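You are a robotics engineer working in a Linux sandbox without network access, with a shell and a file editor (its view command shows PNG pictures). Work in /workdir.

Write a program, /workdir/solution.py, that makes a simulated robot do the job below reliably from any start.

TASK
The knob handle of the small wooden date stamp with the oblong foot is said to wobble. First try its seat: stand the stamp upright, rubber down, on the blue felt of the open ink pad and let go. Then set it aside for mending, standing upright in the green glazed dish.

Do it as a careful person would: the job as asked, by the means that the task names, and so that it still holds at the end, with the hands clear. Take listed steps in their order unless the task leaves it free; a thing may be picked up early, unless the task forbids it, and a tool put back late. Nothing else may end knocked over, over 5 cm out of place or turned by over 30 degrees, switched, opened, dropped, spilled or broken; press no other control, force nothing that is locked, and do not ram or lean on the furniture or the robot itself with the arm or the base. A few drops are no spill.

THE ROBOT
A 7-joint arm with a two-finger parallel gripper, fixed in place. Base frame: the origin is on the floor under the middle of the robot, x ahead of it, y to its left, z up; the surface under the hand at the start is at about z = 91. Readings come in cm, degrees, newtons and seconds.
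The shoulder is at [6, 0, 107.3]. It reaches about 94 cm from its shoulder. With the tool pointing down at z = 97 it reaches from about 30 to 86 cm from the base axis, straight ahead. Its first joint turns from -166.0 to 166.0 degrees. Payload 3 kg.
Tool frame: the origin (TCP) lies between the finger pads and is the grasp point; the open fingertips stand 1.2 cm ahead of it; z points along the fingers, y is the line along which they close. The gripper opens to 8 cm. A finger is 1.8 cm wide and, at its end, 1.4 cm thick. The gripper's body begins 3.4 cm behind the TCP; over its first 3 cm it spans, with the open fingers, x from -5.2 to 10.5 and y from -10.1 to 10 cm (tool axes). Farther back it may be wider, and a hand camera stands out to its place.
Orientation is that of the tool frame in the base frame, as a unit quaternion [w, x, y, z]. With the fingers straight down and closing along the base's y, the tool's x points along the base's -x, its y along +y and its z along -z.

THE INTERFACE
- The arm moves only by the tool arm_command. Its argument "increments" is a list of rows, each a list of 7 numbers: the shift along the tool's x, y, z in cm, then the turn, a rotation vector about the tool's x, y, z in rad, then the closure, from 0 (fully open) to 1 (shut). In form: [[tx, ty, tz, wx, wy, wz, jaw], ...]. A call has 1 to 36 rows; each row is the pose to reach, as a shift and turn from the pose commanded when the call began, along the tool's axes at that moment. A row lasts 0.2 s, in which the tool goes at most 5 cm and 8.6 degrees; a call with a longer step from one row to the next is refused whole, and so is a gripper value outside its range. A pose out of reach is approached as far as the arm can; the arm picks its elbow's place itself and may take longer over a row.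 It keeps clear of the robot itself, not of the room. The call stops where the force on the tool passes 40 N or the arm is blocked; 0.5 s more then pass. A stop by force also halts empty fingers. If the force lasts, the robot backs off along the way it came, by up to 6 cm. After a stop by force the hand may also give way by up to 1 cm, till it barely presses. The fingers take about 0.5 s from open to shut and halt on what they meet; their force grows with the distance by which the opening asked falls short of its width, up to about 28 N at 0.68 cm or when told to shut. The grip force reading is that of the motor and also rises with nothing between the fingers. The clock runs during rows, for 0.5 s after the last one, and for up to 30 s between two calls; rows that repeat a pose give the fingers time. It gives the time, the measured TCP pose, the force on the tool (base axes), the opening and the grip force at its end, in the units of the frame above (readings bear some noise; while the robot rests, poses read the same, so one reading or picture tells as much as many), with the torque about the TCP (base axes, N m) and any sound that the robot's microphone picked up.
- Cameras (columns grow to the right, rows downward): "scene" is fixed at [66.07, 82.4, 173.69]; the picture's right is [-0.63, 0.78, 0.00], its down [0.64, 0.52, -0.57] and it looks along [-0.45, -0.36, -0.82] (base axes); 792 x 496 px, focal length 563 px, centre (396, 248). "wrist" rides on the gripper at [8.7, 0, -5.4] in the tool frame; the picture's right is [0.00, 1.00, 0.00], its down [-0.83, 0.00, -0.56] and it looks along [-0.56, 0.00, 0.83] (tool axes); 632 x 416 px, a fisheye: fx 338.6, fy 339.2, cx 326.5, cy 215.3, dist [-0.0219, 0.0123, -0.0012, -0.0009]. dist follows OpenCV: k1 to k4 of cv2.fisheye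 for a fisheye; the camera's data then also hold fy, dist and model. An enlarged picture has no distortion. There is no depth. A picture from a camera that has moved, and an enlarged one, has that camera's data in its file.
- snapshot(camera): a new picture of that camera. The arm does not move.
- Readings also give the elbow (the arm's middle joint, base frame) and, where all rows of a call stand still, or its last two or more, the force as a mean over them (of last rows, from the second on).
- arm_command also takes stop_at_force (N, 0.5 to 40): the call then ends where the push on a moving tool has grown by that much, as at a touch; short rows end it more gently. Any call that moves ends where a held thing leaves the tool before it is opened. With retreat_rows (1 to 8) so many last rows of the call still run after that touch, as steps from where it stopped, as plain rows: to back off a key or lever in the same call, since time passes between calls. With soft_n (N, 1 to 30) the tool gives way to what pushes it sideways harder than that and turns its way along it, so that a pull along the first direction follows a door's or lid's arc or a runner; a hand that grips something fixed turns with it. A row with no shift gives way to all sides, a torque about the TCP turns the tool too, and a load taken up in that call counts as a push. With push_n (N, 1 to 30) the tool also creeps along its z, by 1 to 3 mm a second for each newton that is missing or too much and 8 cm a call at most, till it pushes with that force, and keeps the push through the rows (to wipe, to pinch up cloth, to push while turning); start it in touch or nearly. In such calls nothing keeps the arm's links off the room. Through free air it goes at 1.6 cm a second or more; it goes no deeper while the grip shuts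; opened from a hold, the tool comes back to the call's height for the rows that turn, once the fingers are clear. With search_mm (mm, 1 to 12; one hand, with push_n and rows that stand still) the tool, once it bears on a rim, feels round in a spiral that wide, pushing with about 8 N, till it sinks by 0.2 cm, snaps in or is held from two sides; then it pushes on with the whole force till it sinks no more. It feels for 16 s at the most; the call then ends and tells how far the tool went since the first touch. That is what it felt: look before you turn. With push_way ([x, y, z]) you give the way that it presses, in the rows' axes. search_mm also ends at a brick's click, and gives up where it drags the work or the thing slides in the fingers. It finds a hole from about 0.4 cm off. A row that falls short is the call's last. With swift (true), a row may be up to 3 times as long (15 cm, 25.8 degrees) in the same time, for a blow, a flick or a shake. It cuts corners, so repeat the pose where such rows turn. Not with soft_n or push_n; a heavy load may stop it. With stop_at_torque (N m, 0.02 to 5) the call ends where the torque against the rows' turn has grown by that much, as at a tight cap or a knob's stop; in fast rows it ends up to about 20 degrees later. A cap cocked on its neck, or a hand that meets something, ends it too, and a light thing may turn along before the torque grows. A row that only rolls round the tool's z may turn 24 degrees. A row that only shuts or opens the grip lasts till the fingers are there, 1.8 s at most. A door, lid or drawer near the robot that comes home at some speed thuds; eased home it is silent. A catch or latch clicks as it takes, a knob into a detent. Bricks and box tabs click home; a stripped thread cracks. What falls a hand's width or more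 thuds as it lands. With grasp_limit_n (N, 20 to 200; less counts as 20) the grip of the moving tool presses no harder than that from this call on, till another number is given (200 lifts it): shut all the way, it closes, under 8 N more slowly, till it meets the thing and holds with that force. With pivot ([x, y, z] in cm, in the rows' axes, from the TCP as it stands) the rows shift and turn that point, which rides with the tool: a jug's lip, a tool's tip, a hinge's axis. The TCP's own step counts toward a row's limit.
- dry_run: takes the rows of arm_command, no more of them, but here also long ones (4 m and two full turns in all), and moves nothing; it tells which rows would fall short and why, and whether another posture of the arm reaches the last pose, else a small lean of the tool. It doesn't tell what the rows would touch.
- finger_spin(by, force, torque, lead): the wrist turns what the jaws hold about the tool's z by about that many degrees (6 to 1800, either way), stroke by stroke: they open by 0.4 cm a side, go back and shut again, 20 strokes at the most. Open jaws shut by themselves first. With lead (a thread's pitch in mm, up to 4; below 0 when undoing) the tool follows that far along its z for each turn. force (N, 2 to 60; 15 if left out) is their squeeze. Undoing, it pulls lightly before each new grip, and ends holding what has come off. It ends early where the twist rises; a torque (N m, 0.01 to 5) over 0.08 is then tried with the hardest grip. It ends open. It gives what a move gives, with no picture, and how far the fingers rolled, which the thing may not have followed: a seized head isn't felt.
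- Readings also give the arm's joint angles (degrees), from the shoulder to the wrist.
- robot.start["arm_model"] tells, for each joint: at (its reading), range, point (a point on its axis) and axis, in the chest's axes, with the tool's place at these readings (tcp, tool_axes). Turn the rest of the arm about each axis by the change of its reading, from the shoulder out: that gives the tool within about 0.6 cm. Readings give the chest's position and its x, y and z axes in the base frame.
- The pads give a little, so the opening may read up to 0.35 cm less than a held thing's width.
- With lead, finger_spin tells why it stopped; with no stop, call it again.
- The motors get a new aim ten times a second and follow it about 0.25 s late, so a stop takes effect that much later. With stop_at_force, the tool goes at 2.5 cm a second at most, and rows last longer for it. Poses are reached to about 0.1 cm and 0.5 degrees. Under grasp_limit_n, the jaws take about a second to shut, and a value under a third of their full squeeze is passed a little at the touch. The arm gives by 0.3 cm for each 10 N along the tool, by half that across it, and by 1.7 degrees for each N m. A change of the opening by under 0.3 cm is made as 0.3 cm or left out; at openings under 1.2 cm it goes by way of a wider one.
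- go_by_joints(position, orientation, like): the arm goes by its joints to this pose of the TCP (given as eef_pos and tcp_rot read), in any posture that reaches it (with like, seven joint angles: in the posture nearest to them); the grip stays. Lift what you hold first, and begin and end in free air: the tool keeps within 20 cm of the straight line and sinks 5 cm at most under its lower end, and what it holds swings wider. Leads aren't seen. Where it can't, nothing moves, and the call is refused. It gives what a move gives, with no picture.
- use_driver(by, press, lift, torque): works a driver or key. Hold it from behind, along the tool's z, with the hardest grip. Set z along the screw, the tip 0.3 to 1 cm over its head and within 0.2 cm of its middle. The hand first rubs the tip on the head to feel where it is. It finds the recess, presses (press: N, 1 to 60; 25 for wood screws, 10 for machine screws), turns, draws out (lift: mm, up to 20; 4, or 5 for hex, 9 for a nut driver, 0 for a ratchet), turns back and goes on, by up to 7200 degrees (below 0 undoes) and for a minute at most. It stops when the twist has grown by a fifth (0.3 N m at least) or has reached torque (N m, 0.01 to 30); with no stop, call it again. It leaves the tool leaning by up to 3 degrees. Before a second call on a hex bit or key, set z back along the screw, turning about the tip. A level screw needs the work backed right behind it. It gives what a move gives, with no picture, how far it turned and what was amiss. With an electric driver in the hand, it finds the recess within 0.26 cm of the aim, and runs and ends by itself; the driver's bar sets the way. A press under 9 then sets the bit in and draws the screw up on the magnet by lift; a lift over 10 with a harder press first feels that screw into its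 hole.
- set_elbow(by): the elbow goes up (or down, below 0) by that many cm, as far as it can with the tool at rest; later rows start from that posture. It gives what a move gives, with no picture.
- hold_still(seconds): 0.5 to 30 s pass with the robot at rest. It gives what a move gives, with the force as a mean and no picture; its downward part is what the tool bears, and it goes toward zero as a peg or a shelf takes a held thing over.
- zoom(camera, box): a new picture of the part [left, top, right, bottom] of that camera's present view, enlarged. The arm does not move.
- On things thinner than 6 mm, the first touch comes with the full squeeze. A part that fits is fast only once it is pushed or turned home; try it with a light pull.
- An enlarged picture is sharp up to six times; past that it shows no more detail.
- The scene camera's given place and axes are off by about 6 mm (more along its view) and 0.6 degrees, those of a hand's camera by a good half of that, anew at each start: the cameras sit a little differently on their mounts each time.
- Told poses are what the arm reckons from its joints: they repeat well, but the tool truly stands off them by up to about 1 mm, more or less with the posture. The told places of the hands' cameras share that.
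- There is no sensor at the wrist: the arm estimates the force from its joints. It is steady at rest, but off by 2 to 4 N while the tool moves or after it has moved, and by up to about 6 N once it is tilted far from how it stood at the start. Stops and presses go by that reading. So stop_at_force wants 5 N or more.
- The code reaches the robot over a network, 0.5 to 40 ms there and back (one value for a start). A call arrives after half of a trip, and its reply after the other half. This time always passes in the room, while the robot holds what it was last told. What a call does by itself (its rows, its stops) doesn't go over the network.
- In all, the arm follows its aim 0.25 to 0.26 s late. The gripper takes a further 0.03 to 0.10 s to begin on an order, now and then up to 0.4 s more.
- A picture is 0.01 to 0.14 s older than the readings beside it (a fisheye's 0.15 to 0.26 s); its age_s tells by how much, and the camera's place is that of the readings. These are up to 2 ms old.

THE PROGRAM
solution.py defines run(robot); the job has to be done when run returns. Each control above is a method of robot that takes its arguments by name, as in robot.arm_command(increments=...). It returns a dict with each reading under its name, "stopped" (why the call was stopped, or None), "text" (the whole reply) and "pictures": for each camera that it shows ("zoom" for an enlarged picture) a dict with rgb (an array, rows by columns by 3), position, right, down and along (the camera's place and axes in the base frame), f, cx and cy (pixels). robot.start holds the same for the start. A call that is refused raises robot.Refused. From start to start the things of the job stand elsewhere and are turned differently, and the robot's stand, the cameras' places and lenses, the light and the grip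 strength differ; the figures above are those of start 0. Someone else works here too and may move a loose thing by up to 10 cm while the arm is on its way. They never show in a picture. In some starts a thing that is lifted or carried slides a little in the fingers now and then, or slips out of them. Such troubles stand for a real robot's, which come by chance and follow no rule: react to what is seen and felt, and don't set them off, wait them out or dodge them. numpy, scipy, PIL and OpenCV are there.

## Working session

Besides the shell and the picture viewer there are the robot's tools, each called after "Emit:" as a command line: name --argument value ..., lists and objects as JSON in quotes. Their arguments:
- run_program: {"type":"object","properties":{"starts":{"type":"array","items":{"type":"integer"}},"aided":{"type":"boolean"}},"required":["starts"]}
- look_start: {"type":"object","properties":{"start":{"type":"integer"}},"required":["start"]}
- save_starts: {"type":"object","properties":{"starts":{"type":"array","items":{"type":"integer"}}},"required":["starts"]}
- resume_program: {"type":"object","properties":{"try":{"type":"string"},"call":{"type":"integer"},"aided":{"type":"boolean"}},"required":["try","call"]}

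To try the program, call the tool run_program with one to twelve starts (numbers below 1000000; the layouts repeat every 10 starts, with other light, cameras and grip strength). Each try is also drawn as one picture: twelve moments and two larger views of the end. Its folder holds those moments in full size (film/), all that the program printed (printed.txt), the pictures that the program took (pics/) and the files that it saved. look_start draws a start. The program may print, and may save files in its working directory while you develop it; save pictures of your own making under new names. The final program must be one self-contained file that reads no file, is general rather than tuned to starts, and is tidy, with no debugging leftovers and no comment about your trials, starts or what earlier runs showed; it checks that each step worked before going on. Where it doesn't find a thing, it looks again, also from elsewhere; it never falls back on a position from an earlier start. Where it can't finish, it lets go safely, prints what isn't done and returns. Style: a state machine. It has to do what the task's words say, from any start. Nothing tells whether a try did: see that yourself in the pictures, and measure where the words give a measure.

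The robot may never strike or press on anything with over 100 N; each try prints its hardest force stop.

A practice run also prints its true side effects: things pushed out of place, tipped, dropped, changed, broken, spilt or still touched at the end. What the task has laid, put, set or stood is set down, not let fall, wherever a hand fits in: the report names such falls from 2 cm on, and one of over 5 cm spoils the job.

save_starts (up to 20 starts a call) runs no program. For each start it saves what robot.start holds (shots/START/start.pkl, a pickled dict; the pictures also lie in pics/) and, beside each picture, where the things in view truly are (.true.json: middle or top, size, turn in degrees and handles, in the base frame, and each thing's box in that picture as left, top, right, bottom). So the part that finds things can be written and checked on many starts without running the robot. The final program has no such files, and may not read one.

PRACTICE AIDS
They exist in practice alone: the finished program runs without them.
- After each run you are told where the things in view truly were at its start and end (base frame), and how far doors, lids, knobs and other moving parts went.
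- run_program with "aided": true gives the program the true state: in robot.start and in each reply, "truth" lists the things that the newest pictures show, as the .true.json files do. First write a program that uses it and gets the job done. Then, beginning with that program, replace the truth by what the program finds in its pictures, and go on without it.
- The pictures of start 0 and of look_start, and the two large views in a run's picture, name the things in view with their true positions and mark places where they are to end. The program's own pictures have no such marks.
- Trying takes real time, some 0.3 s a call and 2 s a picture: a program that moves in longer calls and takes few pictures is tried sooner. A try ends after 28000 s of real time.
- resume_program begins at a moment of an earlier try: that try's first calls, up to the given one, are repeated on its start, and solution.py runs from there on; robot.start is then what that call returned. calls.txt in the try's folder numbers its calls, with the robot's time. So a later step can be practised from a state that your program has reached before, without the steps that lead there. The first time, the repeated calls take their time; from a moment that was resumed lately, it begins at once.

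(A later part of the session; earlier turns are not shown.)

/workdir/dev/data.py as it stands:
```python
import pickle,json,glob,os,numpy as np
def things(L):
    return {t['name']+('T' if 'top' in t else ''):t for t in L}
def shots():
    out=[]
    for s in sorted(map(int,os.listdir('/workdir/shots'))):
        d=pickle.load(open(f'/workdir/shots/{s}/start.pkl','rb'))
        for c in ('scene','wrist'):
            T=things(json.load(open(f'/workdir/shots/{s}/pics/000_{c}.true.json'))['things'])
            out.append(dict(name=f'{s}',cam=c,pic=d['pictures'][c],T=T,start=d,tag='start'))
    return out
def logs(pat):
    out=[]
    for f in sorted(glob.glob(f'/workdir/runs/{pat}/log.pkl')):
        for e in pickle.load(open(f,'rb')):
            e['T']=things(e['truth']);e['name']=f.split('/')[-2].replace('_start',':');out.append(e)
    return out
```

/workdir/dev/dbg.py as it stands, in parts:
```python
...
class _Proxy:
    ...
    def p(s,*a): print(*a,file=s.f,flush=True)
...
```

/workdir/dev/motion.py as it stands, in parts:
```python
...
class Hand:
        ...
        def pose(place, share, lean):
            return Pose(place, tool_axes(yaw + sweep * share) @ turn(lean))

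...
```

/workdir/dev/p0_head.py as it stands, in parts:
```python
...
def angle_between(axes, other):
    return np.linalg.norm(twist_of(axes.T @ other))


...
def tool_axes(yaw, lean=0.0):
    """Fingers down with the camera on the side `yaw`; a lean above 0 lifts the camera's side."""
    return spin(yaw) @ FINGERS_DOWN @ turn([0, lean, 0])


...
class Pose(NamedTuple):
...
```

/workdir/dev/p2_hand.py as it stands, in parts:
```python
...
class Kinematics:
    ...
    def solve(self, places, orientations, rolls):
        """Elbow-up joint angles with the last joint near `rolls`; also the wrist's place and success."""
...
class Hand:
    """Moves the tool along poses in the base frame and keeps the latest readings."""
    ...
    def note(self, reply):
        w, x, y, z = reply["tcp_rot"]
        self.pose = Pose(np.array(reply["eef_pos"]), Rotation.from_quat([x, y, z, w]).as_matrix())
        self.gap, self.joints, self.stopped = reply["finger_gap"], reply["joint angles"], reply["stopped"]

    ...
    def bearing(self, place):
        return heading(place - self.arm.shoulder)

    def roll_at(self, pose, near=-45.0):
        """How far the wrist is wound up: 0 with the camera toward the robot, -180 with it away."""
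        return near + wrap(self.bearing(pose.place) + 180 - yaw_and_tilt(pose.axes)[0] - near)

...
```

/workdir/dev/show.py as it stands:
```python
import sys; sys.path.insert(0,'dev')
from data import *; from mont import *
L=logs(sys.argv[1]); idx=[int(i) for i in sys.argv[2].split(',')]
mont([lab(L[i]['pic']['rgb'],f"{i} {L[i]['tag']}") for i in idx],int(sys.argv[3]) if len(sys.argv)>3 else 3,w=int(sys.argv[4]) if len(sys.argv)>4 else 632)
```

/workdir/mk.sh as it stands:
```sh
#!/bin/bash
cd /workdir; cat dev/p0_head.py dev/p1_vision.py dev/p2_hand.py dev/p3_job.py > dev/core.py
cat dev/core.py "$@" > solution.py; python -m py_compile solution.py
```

Emit:
run_program --starts '[8,2,3,4,5,6,7,10,11,12]' --aided true

```text
start 8: the program ran to its end; ended at 148 s after 124 calls; force stops 0; side effects: none; picture: runs/009_start8/film.png
truly, at the start (base frame, cm): date stamp middle [15.1, 63.6, 94.5], turned -29.0 degrees; ink pad top [12.5, 89.4, 92.4], turned 173.0 degrees; quince bowl top [38.5, 46.5, 91.7], turned 66.0 degrees; green glazed dish middle [38.5, 46.5, 94.1], turned 66.0 degrees
truly, at the end (base frame, cm): date stamp middle [38.1, 46.1, 95.2], turned -37.0 degrees; ink pad top [12.5, 89.4, 92.4], turned 173.0 degrees; quince bowl top [38.5, 46.5, 91.7], turned 66.0 degrees; green glazed dish middle [38.5, 46.5, 94.1], turned 66.0 degrees; wick reel middle [33.9, 79.3, 92.5], turned -45.0 degrees
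Done: the stamp stood free on the felt and now stands in the dish.

start 2: the program ran to its end; ended at 106 s after 93 calls; force stops 0; side effects: none; picture: runs/009_start2/film.png
truly, at the start (base frame, cm): date stamp middle [34.6, 40.9, 94.5], turned 69.0 degrees; ink pad top [49.6, 75.9, 92.4], turned 65.0 degrees; quince bowl top [73.8, 53.2, 91.7], turned 155.0 degrees
truly, at the end (base frame, cm): date stamp middle [34.6, 40.9, 94.5], turned 69.0 degrees; ink pad top [49.6, 75.9, 92.4], turned 65.0 degrees; quince bowl top [73.8, 53.2, 91.7], turned 155.0 degrees; ink pad middle [46.3, 77.4, 91.8], turned 65.0 degrees; wick reel middle [57.8, 62.4, 92.5], turned -45.0 degrees; green glazed dish middle [73.8, 53.2, 94.1], turned 155.0 degrees
Not done: trying the seat on the felt, and standing the stamp in the dish (not found: felt).

start 3: the program ran to its end; ended at 86 s after 75 calls; force stops 0; side effects: none; picture: runs/009_start3/film.png
truly, at the start (base frame, cm): date stamp middle [37.7, 29.5, 94.5], turned 120.0 degrees; ink pad top [16.0, 54.1, 92.4], turned -101.0 degrees; quince bowl top [67.5, 38.5, 91.7], turned 108.0 degrees; green glazed dish middle [67.5, 38.5, 94.1], turned 108.0 degrees
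truly, at the end (base frame, cm): date stamp middle [67.9, 38.0, 95.2], turned 30.0 degrees; ink pad top [15.9, 54.0, 92.4], turned -101.0 degrees; quince bowl top [67.5, 38.5, 91.7], turned 108.0 degrees; green glazed dish middle [67.5, 38.5, 94.1], turned 108.0 degrees; wick reel middle [51.9, 66.0, 92.5], turned -45.0 degrees
Done: the stamp stood free on the felt and now stands in the dish.

start 4: the program ran to its end; ended at 81 s after 75 calls; force stops 0; side effects: none; picture: runs/009_start4/film.png
truly, at the start (base frame, cm): date stamp middle [45.8, 42.0, 94.5], turned 96.0 degrees; ink pad top [34.2, 69.8, 92.4], turned -125.0 degrees; quince bowl top [58.0, 19.9, 91.7], turned 150.0 degrees; green glazed dish middle [58.0, 19.9, 94.1], turned 150.0 degrees
truly, at the end (base frame, cm): date stamp middle [57.6, 20.4, 95.2], turned 5.0 degrees; ink pad top [34.1, 69.7, 92.4], turned -125.0 degrees; quince bowl top [58.0, 19.9, 91.7], turned 150.0 degrees; green glazed dish middle [58.0, 19.9, 94.1], turned 150.0 degrees
Done: the stamp stood free on the felt and now stands in the dish.

start 5: the program ran to its end; ended at 86 s after 76 calls; force stops 0; side effects: none; picture: runs/009_start5/film.png
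truly, at the start (base frame, cm): date stamp middle [51.6, 8.7, 94.5], turned 116.0 degrees; ink pad top [46.0, 48.8, 92.4], turned 1.0 degrees; quince bowl top [66.2, -13.0, 91.7], turned 122.0 degrees; ink pad middle [45.9, 52.4, 91.8], turned 1.0 degrees; wick reel middle [62.4, 15.0, 92.5], turned -90.0 degrees
truly, at the end (base frame, cm): date stamp middle [66.9, -13.6, 95.2], turned 120.0 degrees; ink pad top [45.9, 48.8, 92.4], turned 1.0 degrees; quince bowl top [66.2, -13.0, 91.7], turned 122.0 degrees; green glazed dish middle [66.2, -13.0, 94.1], turned 122.0 degrees; wick reel middle [62.4, 15.0, 92.5], turned -90.0 degrees
Done: the stamp stood free on the felt and now stands in the dish.

start 6: the program ran to its end; ended at 95 s after 77 calls; force stops 0; side effects: none; picture: runs/009_start6/film.png
truly, at the start (base frame, cm): date stamp middle [40.6, 43.6, 94.5], turned -157.0 degrees; ink pad top [21.9, 74.6, 92.4], turned -15.0 degrees; quince bowl top [70.8, 41.9, 91.7], turned -82.0 degrees
truly, at the end (base frame, cm): date stamp middle [71.3, 41.7, 95.2], turned 116.0 degrees; ink pad top [21.8, 74.7, 92.4], turned -15.0 degrees; quince bowl top [70.8, 41.9, 91.7], turned -82.0 degrees; green glazed dish middle [70.8, 41.9, 94.1], turned -82.0 degrees; wick reel middle [52.5, 53.6, 92.5], turned -45.0 degrees
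Done: the stamp stood free on the felt and now stands in the dish.

start 7: the program ran to its end; ended at 478 s after 366 calls; force stops 0; side effects: none; picture: runs/009_start7/film.png
truly, at the start (base frame, cm): date stamp middle [47.9, 40.1, 94.5], turned 152.0 degrees; ink pad top [49.3, 77.2, 92.4], turned 46.0 degrees; quince bowl top [69.9, 53.4, 91.7], turned 4.0 degrees
truly, at the end (base frame, cm): date stamp middle [70.4, 53.4, 95.2], turned -153.0 degrees; ink pad top [49.3, 77.2, 92.4], turned 46.0 degrees; quince bowl top [69.9, 53.4, 91.7], turned 4.0 degrees; green glazed dish middle [69.9, 53.4, 94.1], turned 4.0 degrees; platter drawer middle [82.7, 42.9, 77.6], slid to 0.0 (shut 0.0, open 47.0); wick reel middle [59.5, 73.7, 92.5], turned -45.0 degrees
truly, parts that move: platter drawer slides from 0 (shut) to 470 (open) mm: 0 at the start, 0 to 0 on the way, 0 at the end
Done: the stamp stood free on the felt and now stands in the dish.

start 10: the program ran to its end; ended at 152 s after 131 calls; force stops 0; side effects: none; picture: runs/009_start10/film.png
truly, at the start (base frame, cm): date stamp middle [33.7, 47.2, 94.5], turned -117.0 degrees; ink pad top [2.0, 72.4, 92.4], turned -171.0 degrees; quince bowl top [57.4, 41.7, 91.7], turned -31.0 degrees; wick reel middle [25.0, 66.7, 92.5], turned 0.0 degrees; green glazed dish middle [57.4, 41.7, 94.1], turned -31.0 degrees
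truly, at the end (base frame, cm): date stamp middle [58.0, 41.1, 95.2], turned 120.0 degrees; ink pad top [2.0, 72.4, 92.4], turned -171.0 degrees; quince bowl top [57.4, 41.7, 91.7], turned -32.0 degrees; green glazed dish middle [57.4, 41.7, 94.1], turned -32.0 degrees
The stamp slipped out of the fingers; looking for it.
The stamp slipped out of the fingers; looking for it.
Done: the stamp stood free on the felt and now stands in the dish.

start 11: the program ran to its end; ended at 137 s after 109 calls; force stops 0; side effects: date stamp tipped; date stamp was let fall 3 cm into its place; picture: runs/009_start11/film.png
truly, at the start (base frame, cm): date stamp middle [34.2, 32.8, 94.5], turned 140.0 degrees; ink pad top [0.2, 69.4, 92.4], turned 3.0 degrees; quince bowl top [56.2, 35.7, 91.7], turned 66.0 degrees; green glazed dish middle [56.2, 35.7, 94.1], turned 66.0 degrees; wick reel middle [49.1, 64.1, 92.5], turned -45.0 degrees
truly, at the end (base frame, cm): date stamp middle [7.7, 64.6, 92.5], turned -6.0 degrees; ink pad top [0.2, 69.4, 92.4], turned 2.0 degrees; quince bowl top [56.2, 35.7, 91.7], turned 66.0 degrees; ink pad middle [0.0, 73.0, 91.8], turned 2.0 degrees
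The stamp slipped out of the fingers; looking for it.
The stamp slipped out of the fingers; looking for it.
Not done: standing the stamp in the dish (the arm finds no way to take the stamp there).

start 12: the program ran to its end; ended at 249 s after 198 calls; force stops 0; side effects: none; picture: runs/009_start12/film.png
truly, at the start (base frame, cm): date stamp middle [34.6, 40.9, 94.5], turned 69.0 degrees; ink pad top [49.6, 75.9, 92.4], turned 65.0 degrees; quince bowl top [73.8, 53.2, 91.7], turned 155.0 degrees; wick reel middle [57.8, 62.4, 92.5], turned -45.0 degrees
truly, at the end (base frame, cm): date stamp middle [73.9, 53.3, 95.2], turned 35.0 degrees; ink pad top [49.6, 75.9, 92.4], turned 65.0 degrees; quince bowl top [73.8, 53.2, 91.7], turned 155.0 degrees; green glazed dish middle [73.8, 53.2, 94.1], turned 155.0 degrees; wick reel middle [57.8, 62.4, 92.5], turned -45.0 degrees; ink pad middle [46.4, 77.5, 91.8], turned 65.0 degrees
Done: the stamp stood free on the felt and now stands in the dish.
```

```bash
cd /workdir; cat > tr.sh <<'E'
#!/bin/bash
# compact trace
sed -E 's/ cpu[0-9.]+//; s/ mount .*//; s/stopped in row//; s/the force on the tool changed by as much a? ?\[\]/F/; s/ +/ /g; s/\[ /[/g' /workdir/runs/$1/trace.txt | cut -c1-${W:-175} | sed -n "${2:-1,200}p"
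E
chmod +x tr.sh; ./tr.sh 009_start2; echo; ./tr.sh 009_start11; echo; ./tr.sh 009_start12 1,45
```

```text
survey->SURVEY c13 t13 pic4 None dish0.4 gap7.99 z118.8 lean-0 q[34 -14 18 116 4 78 21]
survey->SURVEY c22 t22 pic7 None dish0.4 gap7.99 z118.8 lean-0 q[50 -18 32 118 10 78 4]
survey->SURVEY c31 t32 pic10 None dish0.4 gap7.99 z118.7 lean-0 q[16 -14 1 117 0 76 18]
survey->SURVEY c41 t48 pic13 None dish0.4 gap7.99 z119.0 lean-0 q[6 -15 -20 117 -6 78 17]
survey->SURVEY c52 t67 pic16 None dish0.4 gap7.99 z118.8 lean-0 q[0 26 3 66 -1 89 18]
survey->SURVEY c61 t78 pic19 None dish0.4 gap7.99 z119.0 lean0 q[15 25 16 67 -7 88 15]
survey->SURVEY c70 t86 pic22 None dish0.4 gap7.99 z118.8 lean-0 q[36 28 25 65 -11 89 28]
survey->SURVEY c79 t93 pic25 None dish0.4 gap7.99 z118.9 lean-0 q[54 29 34 66 -16 90 25]
survey->SURVEY c88 t101 pic28 None dish0.4 gap7.99 z118.7 lean-0 q[73 30 43 67 -21 90 22]
survey->GIVE_UP c93 t106 pic30 None dish0.4 gap7.99 z111.1 lean-20 q[43 26 27 86 -23 54 31]
give_up-> c93 t106 pic30 None gap7.99 z111.1 lean-20 q[43 26 27 86 -23 54 31]

survey->INSPECT c9 t10 pic3 None felt0.3 dish0.5 gap7.99 z115.1 lean0 q[80 20 24 82 -8 80 58]
 fit [34.3 32.85 91.11] n2 tilt0 match0.88
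inspect->PICK c17 t21 pic5 None err[0.11 0.09 0.11] dyaw1 tilt0/0 true[34.2, 32.8, 94.5] gap7.99 z112.9 lean-0 q[66 -31 -18 139 -10 71 -36]
pick->CARRY c26 t30 pic8 felt err[0.1 0.03 0.08] dyaw1 tilt0/0 true[34.2, 32.8, 98.9] felt0.3 gap2.66 z101.0 lean0 q[69 -16 -20 145 -7 51 -35]
carry->CARRY c30 t35 pic10 felt err[0.02 0.08 0.11] dyaw0 tilt1/0 true[-0.1, 69.0, 98.8] felt0.3 gap2.65 z100.9 lean0 q[93 29 3 88 -2 64 -35]
carry->CARRY c32 t36 pic11 felt err[-0.07 0.14 0.09] dyaw0 tilt2/0 true[0.5, 69.1, 97.9] felt0.1 gap2.65 z100.0 lean0 q[92 30 3 87 -2 64 -36]
carry->SET_DOWN c33 t36 pic12 felt err[-0.02 0.13 0.04] dyaw0 tilt2/0 true[0.5, 69.1, 97.9] felt0.5 gap2.65 z100.0 lean0 q[92 30 3 87 -2 64 -36]
 stop: 13: F [0.77, 68.98, 98.01] [-1.0, 1.6, 0.1] gap 2.66
set_down->INSPECT c37 t44 pic12 felt err[-0. 0.15 0.02] dyaw1 tilt3/0 true[0.8, 68.9, 95.9] felt0.5 gap7.99 z98.0 lean-0 q[92 30 3 90 -2 60 -36]
 fit [0.87 68.97 92.29] n2 tilt0 match0.88
inspect->PICK c46 t54 pic14 felt err[0.03 0.09 -0.11] dyaw0 tilt0/0 true[0.8, 68.9, 95.9] felt0.2 gap7.99 z113.0 lean-0 q[102 21 -5 82 2 77 52]
pick->CARRY c55 t63 pic17 dish err[-0. 0.13 -0.06] dyaw0 tilt0/0 true[0.8, 68.9, 103.1] dish0.1 gap2.72 z105.0 lean-0 q[99 27 -6 84 3 69 52]
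 stop: 9: the held thing left the tool; the commande [] [18.14, 58.55, 105.05] [-0.6, 0.5, -0.7] gap 0.0
carry->CARRY c59 t65 pic19 dish err[-6.67 -0.51 2.69] dyaw18 tilt0/110 true[7.5, 69.5, 93.1] dish0.1 gap0.0 z105.0 lean-0 q[90 10 -12 110 2 61 55]
carry->SLIPPED c59 t65 pic19 dish err[-6.67 -0.51 2.69] dyaw18 tilt0/110 true[7.5, 69.5, 93.1] dish0.1 gap0.0 z105.0 lean-0 q[90 10 -12 110 2 61 55]
slipped->INSPECT c60 t68 pic19 dish err[10.28 -10.57 10.29] dyaw-13 tilt2/106 true[8.0, 69.1, 92.9] dish0.1 gap0.0 z105.1 lean-0 q[90 10 -12 110 2 61 55]
inspect->SURVEY c69 t75 pic21 dish err[10.28 -10.57 10.29] dyaw-13 tilt2/106 true[8.0, 69.1, 92.9] dish0.1 gap7.99 z107.7 lean-0 q[93 -1 -5 119 0 62 44]
survey->INSPECT c70 t75 pic22 dish err[10.28 -10.57 10.29] dyaw-13 tilt2/106 true[8.0, 69.1, 92.9] felt0.2 dish0.1 gap7.99 z107.7 lean-0 q[93 -1 -5 119 0 62 44]
 fit [8.29 65.86 93.88] n2 tilt106 match0.86
 fit [8.27 65.87 93.86] n3 tilt105 match0.85
inspect->PICK c82 t92 pic25 dish err[0.06 0.14 0.03] dyaw2 tilt105/106 true[8.0, 69.1, 92.9] dish0.1 gap7.99 z109.5 lean0 q[75 33 17 70 -9 79 -148]
 stop: 5: the held thing left the tool; the commande [] [8.55, 67.09, 102.82] [-1.0, 0.4, -0.2] gap 0.0
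pick->CARRY c92 t110 pic28 counter err[0.36 4.64 0.43] dyaw4 tilt105/91 true[7.7, 64.6, 92.5] gap0.0 z102.8 lean0 q[79 25 5 91 19 67 -12]
carry->SLIPPED c92 t110 pic28 counter err[0.36 4.64 0.43] dyaw4 tilt105/91 true[7.7, 64.6, 92.5] gap0.0 z102.8 lean0 q[79 25 5 91 19 67 -12]
slipped->INSPECT c93 t113 pic28 counter err[0.45 4.63 9.1 ] dyaw4 tilt106/91 true[7.7, 64.6, 92.5] gap0.0 z102.8 lean0 q[79 25 5 91 19 67 -12]
 fit [7.36 61.35 92.33] n2 tilt89 match0.84
 fit [7.43 61.39 92.32] n3 tilt89 match0.83
inspect->PICK c108 t135 pic31 counter err[0.08 0.27 -0.1 ] dyaw0 tilt89/91 true[7.7, 64.6, 92.5] gap7.99 z109.4 lean0 q[93 15 -2 95 1 70 90]
pick->GIVE_UP c109 t135 pic32 counter err[0.08 0.27 -0.1 ] dyaw0 tilt89/91 true[7.7, 64.6, 92.5] gap7.99 z109.4 lean0 q[93 15 -2 95 1 70 90]
give_up-> c109 t135 pic32 counter err[0.08 0.27 -0.1 ] dyaw0 tilt89/91 true[7.7, 64.6, 92.5] gap7.99 z109.4 lean0 q[93 15 -2 95 1 70 90]

survey->INSPECT c9 t9 pic3 None felt0.7 dish1.2 gap8.0 z111.5 lean-20 q[65 30 3 75 -15 60 43]
 fit [34.36 41.09 91.15] n2 tilt0 match0.88
inspect->PICK c21 t22 pic6 None err[-0.24 0.14 0.15] dyaw-1 tilt0/0 true[34.6, 40.9, 94.5] gap8.0 z112.9 lean-0 q[65 -14 -13 125 -3 69 -67]
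pick->CARRY c31 t39 pic9 felt err[-0.1 0.02 0.1 ] dyaw-1 tilt0/1 true[34.5, 41.0, 98.9] felt0.7 gap2.69 z101.0 lean34 q[54 -11 -4 154 -31 2 -149]
carry->CARRY c35 t43 pic11 felt err[-0.11 0.04 0.05] dyaw-1 tilt1/1 true[49.1, 76.0, 99.2] felt0.7 gap2.69 z101.2 lean35 q[57 52 6 60 -22 36 -152]
carry->CARRY c37 t44 pic12 felt err[-0.17 0.08 0.06] dyaw0 tilt3/1 true[50.1, 76.0, 97.9] felt0.2 gap2.69 z99.9 lean35 q[57 54 7 58 -22 36 -153]
carry->SET_DOWN c38 t44 pic13 felt err[-0.16 0.07 0.04] dyaw0 tilt3/1 true[50.1, 76.0, 97.9] felt0.3 gap2.69 z99.9 lean35 q[57 54 7 58 -22 36 -153]
 stop: 12: F [49.81, 76.23, 98.0] [0.4, -1.9, 1.9] gap 2.69
set_down->INSPECT c42 t51 pic13 felt err[-0.2 0.11 0.1 ] dyaw-0 tilt4/0 true[50.0, 76.2, 95.9] felt0.3 gap7.96 z98.0 lean34 q[57 56 6 57 -23 35 -151]
 dry: would fall short: row 2, 3, 4, 5, 6, 7, 8, 9, 10, 11 (row 2: the arm is stretched; short by 3.1 cm and 18.0 degrees; another posture of the 
 dry: would fall short: row 2, 3, 4, 5, 6, 7, 8, 9, 10, 11 (row 2: the arm is stretched; short by 0.0 cm and 10.0 degrees; another posture of the 
 dry: would fall short: row 2, 3, 4, 5, 6, 7, 8, 9, 10, 11 (row 2: the arm is stretched; short by 3.1 cm and 15.0 degrees; another posture of the 
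inspect->SURVEY c61 t83 pic16 felt err[-0.2 0.11 0.1 ] dyaw-0 tilt4/0 true[50.0, 76.2, 95.9] felt0.3 gap7.96 z106.1 lean-20 q[51 43 10 63 -1 55 -17]
survey->INSPECT c62 t83 pic17 felt err[-0.2 0.11 0.1 ] dyaw-0 tilt4/0 true[50.0, 76.2, 95.9] felt0.3 dish1.2 gap7.96 z106.1 lean-20 q[51 43 10 63 -1 55 -17]
 fit [61.36 62.34 90.67] n2 tilt50 match0.74
inspect->SURVEY c70 t91 pic19 felt err[-0.2 0.11 0.1 ] dyaw-0 tilt4/0 true[50.0, 76.2, 95.9] felt0.3 gap7.96 z110.0 lean-21 q[67 30 -8 75 -15 65 65]
survey->INSPECT c71 t91 pic20 felt err[-0.2 0.11 0.1 ] dyaw-0 tilt4/0 true[50.0, 76.2, 95.9] felt0.3 dish1.2 gap7.96 z110.0 lean-21 q[67 30 -8 75 -15 65 65]
inspect->SURVEY c75 t96 pic21 felt err[-0.2 0.11 0.1 ] dyaw-0 tilt4/0 true[50.0, 76.2, 95.9] felt0.3 gap7.96 z107.6 lean-0 q[46 42 0 56 0 82 17]
survey->SURVEY c80 t100 pic23 felt err[-0.2 0.11 0.1 ] dyaw-0 tilt4/0 true[50.0, 76.2, 95.9] felt0.3 dish1.2 gap7.96 z118.9 lean0 q[53 -13 0 115 0 78 23]
survey->INSPECT c81 t100 pic24 felt err[-0.2 0.11 0.1 ] dyaw-0 tilt4/0 true[50.0, 76.2, 95.9] felt0.3 dish1.2 gap7.96 z118.9 lean0 q[53 -13 0 115 0 78 23]
 fit [57.08 66.69 90.83] n2 tilt53 match0.75
inspect->INSPECT c89 t109 pic26 felt err[-0.2 0.11 0.1 ] dyaw-0 tilt4/0 true[50.0, 76.2, 95.9] felt0.3 gap7.96 z110.1 lean-20 q[28 26 18 84 8 57 -50]
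inspect->SURVEY c94 t118 pic27 felt err[-0.2 0.11 0.1 ] dyaw-0 tilt4/0 true[50.0, 76.2, 95.9] felt0.3 gap7.96 z107.6 lean15 q[32 43 21 59 -27 71 -126]
survey->SURVEY c99 t123 pic29 felt err[-0.2 0.11 0.1 ] dyaw-0 tilt4/0 true[50.0, 76.2, 95.9] felt0.3 dish1.2 gap7.96 z118.7 lean-0 q[46 19 40 81 -12 85 -125]
survey->INSPECT c100 t123 pic30 felt err[-0.2 0.11 0.1 ] dyaw-0 tilt4/0 true[50.0, 76.2, 95.9] felt0.3 dish1.2 gap7.96 z118.7 lean-0 q[46 19 40 81 -12 85 -125]
inspect->INSPECT c112 t136 pic33 felt err[-0.2 0.11 0.1 ] dyaw-0 tilt4/0 true[50.0, 76.2, 95.9] felt0.3 gap7.96 z107.6 lean0 q[60 46 13 49 -10 85 -5]
inspect->INSPECT c116 t143 pic34 felt err[-0.2 0.11 0.1 ] dyaw-0 tilt4/0 true[50.0, 76.2, 95.9] felt0.3 gap7.96 z107.6 lean-0 q[127 -30 -13 147 -8 63 0]
inspect->SURVEY c124 t153 pic36 felt err[-0.2 0.11 0.1 ] dyaw-0 tilt4/0 true[50.0, 76.2, 95.9] felt0.3 gap7.96 z112.9 lean0 q[123 13 -41 97 9 74 65]
survey->INSPECT c125 t153 pic37 felt err[-0.2 0.11 0.1 ] dyaw-0 tilt4/0 true[50.0, 76.2, 95.9] felt0.3 dish1.2 gap7.96 z112.9 lean0 q[123 13 -41 97 9 74 65]
 dry: would fall short: row 2, 3, 4, 5, 6, 7, 8, 9, 10 (row 2: the arm is stretched; short by 0.1 cm and 12.0 degrees; another posture of the arm 
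 fit [49.95 76.46 92.47] n2 tilt2 match0.84
inspect->PICK c135 t169 pic39 felt err[-0.24 0.12 0.06] dyaw-1 tilt0/0 true[50.0, 76.2, 95.9] felt0.2 gap7.96 z110.8 lean45 q[91 41 -35 75 -10 33 -132]
pick->CARRY c144 t179 pic42 dish err[-0.15 0.02 -0.03] dyaw-2 tilt0/2 true[49.9, 76.3, 103.0] dish1.2 gap2.73 z105.0 lean35 q[62 51 -4 56 4 38 -182]
carry->CARRY c146 t179 pic44 counter err[-0.2 0.01 -0.07] dyaw-1 tilt3/2 true[49.9, 76.3, 103.0] gap2.73 z105.0 lean35 q[62 51 -4 56 4 38 -182]
carry->CARRY c149 t183 pic45 counter err[-0.14 0.08 0.02] dyaw-0 tilt2/2 true[42.0, 45.9, 102.9] gap2.73 z105.0 lean35 q[77 -3 -28 137 -32 13 -141]
carry->CARRY c151 t185 pic46 counter err[-0.07 0.05 -0.01] dyaw-2 tilt1/2 true[41.8, 45.8, 96.5] gap2.73 z98.5 lean35 q[76 6 -28 138 -40 3 -132]
carry->SET_DOWN c152 t185 pic47 counter err[-0.1 0. -0.01] dyaw-2 tilt1/2 true[41.8, 45.8, 96.5] gap2.73 z98.5 lean35 q[76 6 -28 138 -40 3 -132]
 stop: 12: F [41.61, 45.98, 96.62] [1.2, -2.0, 2.0] gap 2.73
set_down->INSPECT c156 t192 pic47 counter err[-0.14 0.06 0.07] dyaw-2 tilt2/0 true[41.8, 45.9, 94.5] gap7.96 z96.6 lean35 q[77 9 -31 138 -46 0 -126]
 fit [41.64 45.83 91.15] n2 tilt1 match0.86
inspect->PICK c165 t202 pic49 counter err[-0.17 0.05 0.15] dyaw-1 tilt0/0 true[41.8, 45.9, 94.5] gap7.96 z112.8 lean0 q[74 3 -27 107 2 70 -89]
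pick->CARRY c174 t218 pic52 dish err[-0.06 0.02 0.18] dyaw-1 tilt0/0 true[41.7, 46.0, 102.9] dish0.6 gap2.69 z105.0 lean28 q[76 -2 -24 134 -18 21 -154]
carry->CARRY c178 t222 pic54 dish err[-0.12 0.11 0.1 ] dyaw-3 tilt3/1 true[73.5, 52.9, 102.9] dish0.6 gap2.69 z105.0 lean28 q[50 50 -20 57 14 47 -176]
carry->CARRY c180 t224 pic55 dish err[-0.13 0.07 0.04] dyaw-3 tilt3/1 true[74.0, 53.3, 97.2] dish0.2 gap2.69 z99.3 lean28 q[49 54 -18 59 14 41 -176]
carry->SET_DOWN c181 t224 pic56 dish err[-0.15 0.04 0.04] dyaw-3 tilt3/1 true[74.0, 53.3, 97.2] dish0.2 gap2.69 z99.3 lean28 q[49 54 -18 59 14 41 -176]
```

```bash
cd /workdir; ./tr.sh 009_start7 | grep -v '^ dry' | cut -c1-150 | awk 'NR<=70'; python dev/show.py 009_start2 0,2,3,13,14,15 3
```

```text
survey->INSPECT c9 t9 pic3 None felt0.6 dish1.0 gap7.99 z111.3 lean-20 q[48 27 24 83 -22 55 33]
 fit [47.72 40.05 91.07] n2 tilt0 match0.89
inspect->PICK c17 t19 pic5 None err[-0.2 -0.01 0.07] dyaw-0 tilt0/0 true[47.9, 40.1, 94.5] gap7.99 z112.9 lean-0 q[25 -1 14 111 0 70 -66]
pick->CARRY c26 t32 pic8 felt err[-0.14 0.03 0. ] dyaw-0 tilt0/1 true[47.9, 40.1, 99.0] felt0.6 gap2.72 z101.0 lean35 q[32 6 19 125 -50 48 -75]
carry->CARRY c30 t37 pic10 felt err[-0.07 -0.09 0.07] dyaw-1 tilt1/1 true[49.0, 77.0, 98.8] felt0.6 gap2.72 z100.8 lean35 q[42 60 36 56 -49 41 -152]
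carry->CARRY c32 t38 pic11 felt err[-0.17 0.02 -0.07] dyaw-0 tilt5/1 true[49.7, 77.4, 98.0] felt0.1 gap2.72 z100.0 lean35 q[42 62 37 52 -48 42 -155]
carry->SET_DOWN c33 t38 pic12 felt err[-0.17 -0. -0.14] dyaw-1 tilt5/1 true[49.7, 77.4, 98.0] felt0.1 gap2.72 z100.0 lean35 q[42 62 37 52 -48 42 -155]
 stop: 15: F [49.7, 77.38, 97.97] [0.2, 0.4, -0.6] gap 2.72
set_down->INSPECT c37 t46 pic12 felt err[-0.07 -0.01 -0.07] dyaw-1 tilt4/0 true[49.7, 77.5, 95.9] felt0.1 gap7.99 z97.9 lean35 q[43 64 35 52 -49 39 -1
inspect->SURVEY c56 t79 pic15 felt err[-0.07 -0.01 -0.07] dyaw-1 tilt4/0 true[49.7, 77.5, 95.9] felt0.1 gap7.99 z106.2 lean-20 q[38 50 36 59 -25 59 -7
survey->INSPECT c57 t79 pic16 felt err[-0.07 -0.01 -0.07] dyaw-1 tilt4/0 true[49.7, 77.5, 95.9] felt0.1 dish0.4 gap7.99 z106.2 lean-20 q[38 50 36 59 -
 fit [60.87 74.41 89.4 ] n2 tilt24 match0.59
inspect->INSPECT c77 t106 pic20 felt err[-0.07 -0.01 -0.07] dyaw-1 tilt4/0 true[49.7, 77.5, 95.9] felt0.1 gap7.99 z110.1 lean-20 q[24 47 44 61 -26 63 
inspect->INSPECT c87 t120 pic22 felt err[-0.07 -0.01 -0.07] dyaw-1 tilt4/0 true[49.7, 77.5, 95.9] felt0.1 gap7.99 z106.7 lean30 q[41 61 48 47 -49 56 -
inspect->SURVEY c91 t127 pic23 felt err[-0.07 -0.01 -0.07] dyaw-1 tilt4/0 true[49.7, 77.5, 95.9] felt0.1 gap7.99 z106.6 lean30 q[81 56 55 61 -57 54 -1
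survey->INSPECT c92 t127 pic24 felt err[-0.07 -0.01 -0.07] dyaw-1 tilt4/0 true[49.7, 77.5, 95.9] felt0.1 dish0.4 gap7.99 z106.6 lean30 q[81 56 55 61 -
inspect->INSPECT c104 t152 pic26 felt err[-0.07 -0.01 -0.07] dyaw-1 tilt4/0 true[49.7, 77.5, 95.9] felt0.1 gap7.99 z106.9 lean30 q[43 58 41 47 -41 54 
inspect->SURVEY c108 t158 pic27 felt err[-0.07 -0.01 -0.07] dyaw-1 tilt4/0 true[49.7, 77.5, 95.9] felt0.1 gap7.99 z107.6 lean15 q[75 45 54 73 -42 65 -
survey->SURVEY c114 t168 pic29 felt err[-0.07 -0.01 -0.07] dyaw-1 tilt4/0 true[49.7, 77.5, 95.9] felt0.1 dish0.3 gap7.99 z118.8 lean-0 q[15 32 51 68 -
survey->INSPECT c115 t168 pic30 felt err[-0.07 -0.01 -0.07] dyaw-1 tilt4/0 true[49.7, 77.5, 95.9] felt0.1 dish0.3 gap7.99 z118.8 lean-0 q[15 32 51 68 
inspect->INSPECT c132 t199 pic33 felt err[-0.07 -0.01 -0.07] dyaw-1 tilt4/0 true[49.7, 77.5, 95.9] felt0.1 gap7.99 z106.2 lean-20 q[41 48 31 59 -20 58
 fit [61.56 73.17 89.67] n2 tilt29 match0.58
inspect->SURVEY c142 t212 pic35 felt err[-0.07 -0.01 -0.07] dyaw-1 tilt4/0 true[49.7, 77.5, 95.9] felt0.1 gap7.99 z112.7 lean30 q[41 51 30 47 -34 58 -
survey->SURVEY c147 t218 pic37 felt err[-0.07 -0.01 -0.07] dyaw-1 tilt4/0 true[49.7, 77.5, 95.9] felt0.1 dish0.3 gap7.99 z118.9 lean-0 q[50 30 48 69 -
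survey->INSPECT c148 t218 pic38 felt err[-0.07 -0.01 -0.07] dyaw-1 tilt4/0 true[49.7, 77.5, 95.9] felt0.1 dish0.3 gap7.99 z118.9 lean-0 q[50 30 48 69 
inspect->SURVEY c168 t224 pic39 felt err[-0.07 -0.01 -0.07] dyaw-1 tilt4/0 true[49.7, 77.5, 95.9] felt0.1 gap7.99 z107.8 lean0 q[-4 41 128 141 -33 71 
survey->SURVEY c174 t232 pic41 felt err[-0.07 -0.01 -0.07] dyaw-1 tilt4/0 true[49.7, 77.5, 95.9] felt0.1 dish0.5 gap7.99 z118.8 lean-0 q[-32 57 94 66 
survey->INSPECT c175 t232 pic42 felt err[-0.07 -0.01 -0.07] dyaw-1 tilt4/0 true[49.7, 77.5, 95.9] felt0.1 dish0.5 gap7.99 z118.8 lean-0 q[-32 57 94 66
inspect->SURVEY c180 t244 pic43 felt err[-0.07 -0.01 -0.07] dyaw-1 tilt4/0 true[49.7, 77.5, 95.9] felt0.1 gap7.99 z107.7 lean15 q[72 56 71 69 -62 76 -
survey->SURVEY c187 t260 pic45 felt err[-0.07 -0.01 -0.07] dyaw-1 tilt4/0 true[49.7, 77.5, 95.9] felt0.1 dish0.5 gap7.99 z118.7 lean0 q[-68 70 111 67 
survey->SURVEY c192 t267 pic47 felt err[-0.07 -0.01 -0.07] dyaw-1 tilt4/0 true[49.7, 77.5, 95.9] felt0.1 dish0.5 gap7.99 z119.0 lean0 q[-41 64 100 55 
survey->INSPECT c193 t267 pic48 felt err[-0.07 -0.01 -0.07] dyaw-1 tilt4/0 true[49.7, 77.5, 95.9] felt0.1 dish0.5 gap7.99 z119.0 lean0 q[-41 64 100 55
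inspect->INSPECT c210 t296 pic51 felt err[-0.07 -0.01 -0.07] dyaw-1 tilt4/0 true[49.7, 77.5, 95.9] felt0.1 gap7.99 z106.2 lean-20 q[24 76 91 56 -81 79
 fit [61.68 73.5 89.68] n2 tilt31 match0.59
inspect->INSPECT c220 t309 pic53 felt err[-0.07 -0.01 -0.07] dyaw-1 tilt4/0 true[49.7, 77.5, 95.9] felt0.1 gap7.99 z112.8 lean30 q[28 76 98 44 -100 79
inspect->SURVEY c225 t319 pic54 felt err[-0.07 -0.01 -0.07] dyaw-1 tilt4/0 true[49.7, 77.5, 95.9] felt0.1 gap7.99 z107.8 lean15 q[68 78 101 70 -91 92 
survey->SURVEY c232 t336 pic56 felt err[-0.07 -0.01 -0.07] dyaw-1 tilt4/0 true[49.7, 77.5, 95.9] felt0.1 dish0.3 gap7.99 z118.7 lean-0 q[-15 65 102 53
survey->INSPECT c233 t336 pic57 felt err[-0.07 -0.01 -0.07] dyaw-1 tilt4/0 true[49.7, 77.5, 95.9] felt0.1 dish0.3 gap7.99 z118.7 lean-0 q[-15 65 102 5
inspect->SURVEY c237 t340 pic58 felt err[-0.07 -0.01 -0.07] dyaw-1 tilt4/0 true[49.7, 77.5, 95.9] felt0.1 gap7.99 z107.7 lean0 q[2 73 96 54 -80 105 -1
survey->SURVEY c242 t344 pic60 felt err[-0.07 -0.01 -0.07] dyaw-1 tilt4/0 true[49.7, 77.5, 95.9] felt0.1 dish0.3 gap7.99 z118.9 lean0 q[8 65 103 57 -7
survey->INSPECT c243 t344 pic61 felt err[-0.07 -0.01 -0.07] dyaw-1 tilt4/0 true[49.7, 77.5, 95.9] felt0.1 dish0.3 gap7.99 z118.9 lean0 q[8 65 103 57 -
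 fit [49.67 77.44 92.33] n2 tilt1 match0.85
inspect->PICK c253 t359 pic63 felt err[-0.1 0.05 -0.07] dyaw-0 tilt0/0 true[49.7, 77.5, 95.9] felt0.1 gap7.99 z110.7 lean45 q[28 74 92 68 -117 79 -112
pick->CARRY c262 t369 pic66 dish err[-0.04 0. -0.12] dyaw-1 tilt0/2 true[49.7, 77.5, 103.2] dish0.3 gap2.66 z105.0 lean35 q[34 82 92 44 -97 64 -159]
carry->CARRY c264 t369 pic68 counter err[-0.06 0. -0.23] dyaw-0 tilt6/2 true[49.7, 77.5, 103.2] gap2.66 z105.0 lean35 q[34 82 92 44 -97 64 -159]
carry->CARRY c267 t374 pic69 counter err[0.02 0. -0.27] dyaw-1 tilt6/1 true[48.1, 40.4, 102.9] gap2.66 z104.8 lean35 q[-42 74 102 132 -99 66 -123]
carry->CARRY c269 t376 pic70 counter err[-0.06 -0.08 -0.17] dyaw1 tilt5/1 true[47.9, 40.3, 96.7] gap2.66 z98.6 lean35 q[-42 75 94 134 -107 62 -119]
carry->SET_DOWN c270 t376 pic71 counter err[-0.06 -0.07 -0.13] dyaw1 tilt5/1 true[47.9, 40.3, 96.7] gap2.66 z98.6 lean35 q[-42 75 94 134 -107 62 -119]
 stop: 13: F [47.83, 40.27, 96.39] [-0.6, 1.3, -0.6] gap 2.66
set_down->INSPECT c274 t383 pic71 counter err[-0.12 0.04 -0.11] dyaw1 tilt5/0 true[48.0, 40.2, 94.5] gap7.97 z96.4 lean35 q[-41 76 91 134 -110 61 -118
 fit [47.71 40.34 91.06] n2 tilt3 match0.84
inspect->PICK c283 t394 pic73 counter err[-0.19 -0.08 0.05] dyaw1 tilt0/0 true[48.0, 40.2, 94.5] gap7.97 z112.9 lean-0 q[-36 53 102 105 -51 90 -46]
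pick->CARRY c293 t410 pic76 dish err[-0.17 -0.07 0.06] dyaw1 tilt0/0 true[48.0, 40.2, 103.0] dish0.5 gap2.72 z105.0 lean20 q[-36 67 102 123 -82 77 -11
carry->CARRY c297 t413 pic78 dish err[-0.23 0.06 0.05] dyaw-0 tilt2/0 true[70.1, 52.7, 102.9] dish0.5 gap2.72 z105.0 lean20 q[7 73 85 55 -84 78 -147]
carry->CARRY c299 t415 pic79 dish err[-0.24 0.08 -0.01] dyaw0 tilt3/0 true[70.3, 53.4, 97.2] dish0.0 gap2.72 z99.2 lean20 q[7 78 83 57 -87 74 -146]
carry->SET_DOWN c300 t415 pic80 dish err[-0.28 0.05 -0.03] dyaw-0 tilt4/0 true[70.3, 53.4, 97.2] dish0.0 gap2.72 z99.2 lean20 q[7 78 83 57 -87 74 -146
 stop: 13: F [70.31, 53.35, 97.28] [-0.2, 0.4, 1.0] gap 2.72
set_down->INSPECT c304 t422 pic80 dish err[-0.23 -0.03 0.01] dyaw-0 tilt3/0 true[70.4, 53.4, 95.2] dish0.0 gap7.99 z97.3 lean20 q[6 78 82 58 -87 73 -1
 REFUSED arm_command row 1 steps farther than a row can; nothing moved
 stop: 6: the arm was blocked; the commanded pose is [] [69.23, 43.77, 110.5] [-0.7, 0.7, 1.1] gap 7.99
inspect->SURVEY c321 t435 pic81 dish err[-0.23 -0.03 0.01] dyaw-0 tilt3/0 true[70.4, 53.4, 95.2] dish0.0 gap7.99 z110.5 lean-12 q[30 74 163 5 -148 107
survey->INSPECT c322 t435 pic82 dish err[-0.23 -0.03 0.01] dyaw-0 tilt3/0 true[70.4, 53.4, 95.2] felt0.1 dish0.0 gap7.99 z110.5 lean-12 q[30 74 163 5 
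 fit [63.04 74.82 90.84] n2 tilt52 match0.63
inspect->INSPECT c346 t452 pic84 dish err[-0.23 -0.03 0.01] dyaw-0 tilt3/0 true[70.4, 53.4, 95.2] dish0.0 gap7.99 z112.9 lean30 q[28 76 99 45 -102 79 
inspect->SURVEY c350 t459 pic85 dish err[-0.23 -0.03 0.01] dyaw-0 tilt3/0 true[70.4, 53.4, 95.2] dish0.0 gap7.99 z107.8 lean15 q[67 76 98 70 -88 90 -1
survey->SURVEY c355 t465 pic87 dish err[-0.23 -0.03 0.01] dyaw-0 tilt3/0 true[70.4, 53.4, 95.2] felt0.1 dish0.3 gap7.99 z119.1 lean0 q[8 69 110 64 -79
survey->INSPECT c356 t465 pic88 dish err[-0.23 -0.03 0.01] dyaw-0 tilt3/0 true[70.4, 53.4, 95.2] felt0.1 dish0.3 gap7.99 z119.1 lean0 q[8 69 110 64 -7
 fit [70.25 53.33 91.65] n2 tilt1 match0.89
inspect->DONE c365 t478 pic90 dish err[-0.1 -0.02 -0.05] dyaw0 tilt0/0 true[70.4, 53.4, 95.2] dish0.4 gap7.99 z110.2 lean-20 q[3 99 139 62 -113 110 -3
```

View /workdir/dev/a.png

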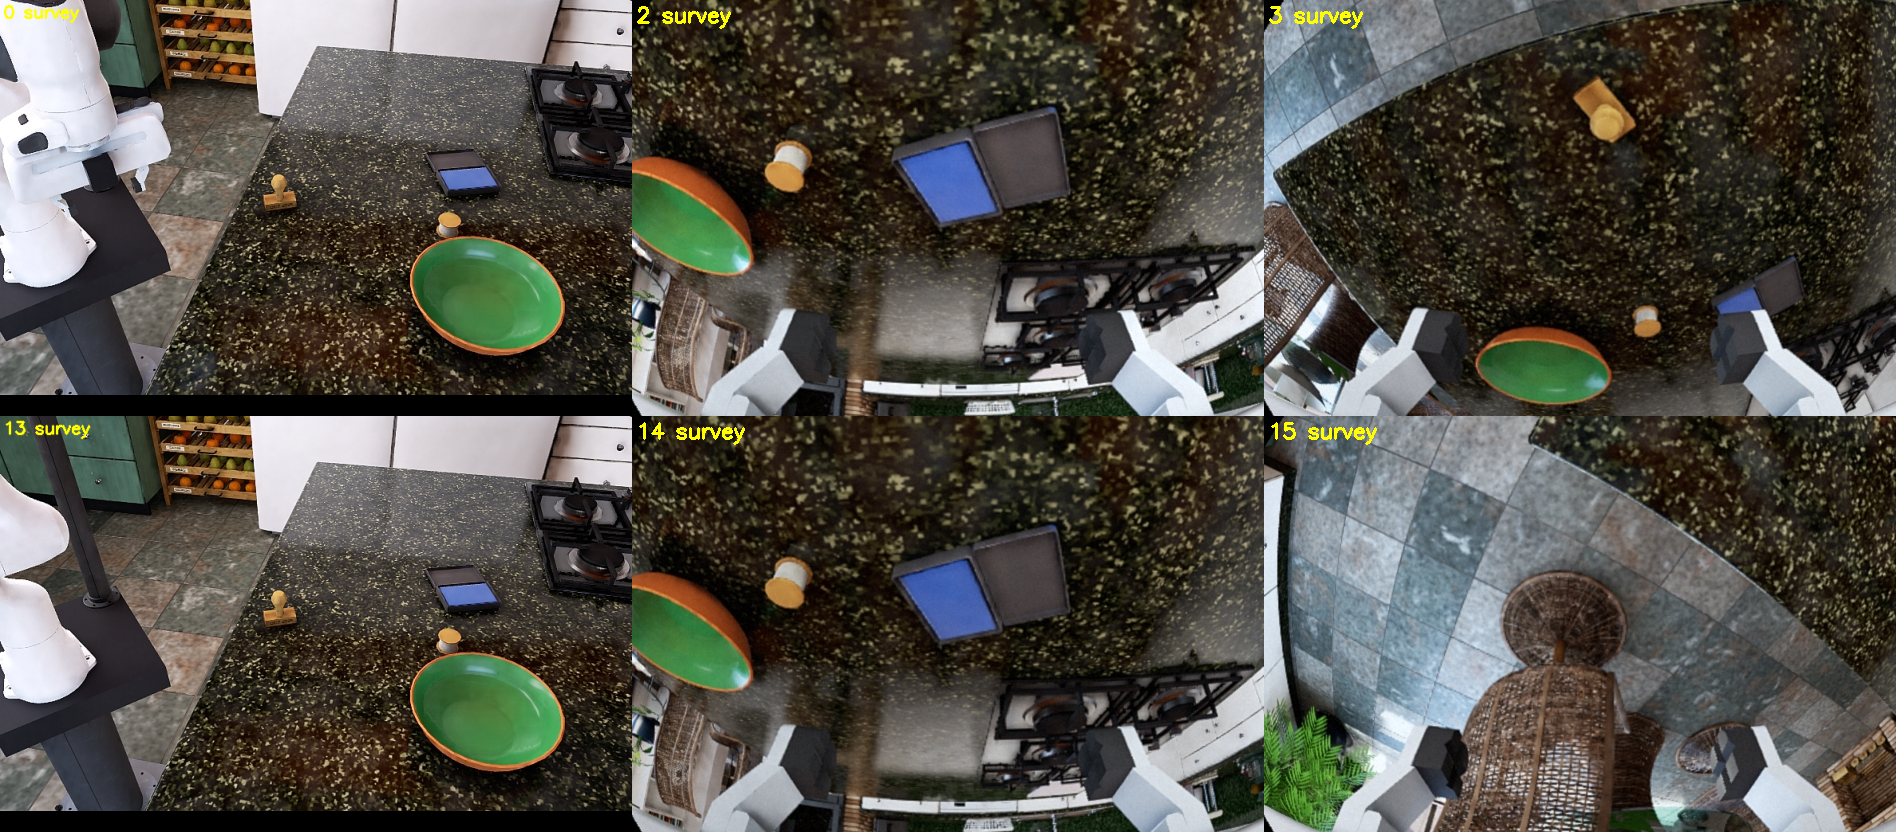

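```bash
cd /workdir; python dev/show.py 009_start7 12,13,14,60,61,62 3 520; cat > dev/x_joints.py <<'E'

def run(robot):
    np.set_printoptions(precision=1,suppress=True,linewidth=200)
    h=Hand(robot)
    t=0
    for place,dyaw,lean in (([45,72,108],180,35),([40,40,108],0,0),([70,53,108],170,30),([60,10,108],60,0),([49,77,105],180,45),([30,35,106],-80,15),([10,80,108],150,20),([35,40,105],180,35),([35,40,105],0,-20)):
        place=np.array(place,float);p=Pose(place,tool_axes(h.bearing(place)+180+dyaw,lean))
        q,_,ok=h.arm.solve(place[None],p.axes[None],[h.roll_at(p)])
        x,y,z,w=Rotation.from_matrix(p.axes).as_quat()
        try:
            r=robot.go_by_joints(position=place.tolist(),orientation=[w,x,y,z],like=q[0].tolist());h.note(r)
            print(ok,q[0],np.array(h.joints),h.pose.place-place,round(angle_between(h.pose.axes,p.axes),1),round(r['clock']-t,1),r['stopped'],r['text'][:60].replace('\n',' '));t=r['clock']
        except robot.Refused as e: print(ok,q[0],'REFUSED',e)
E
./mk.sh dev/x_joints.py
```

```text
(no output)
```

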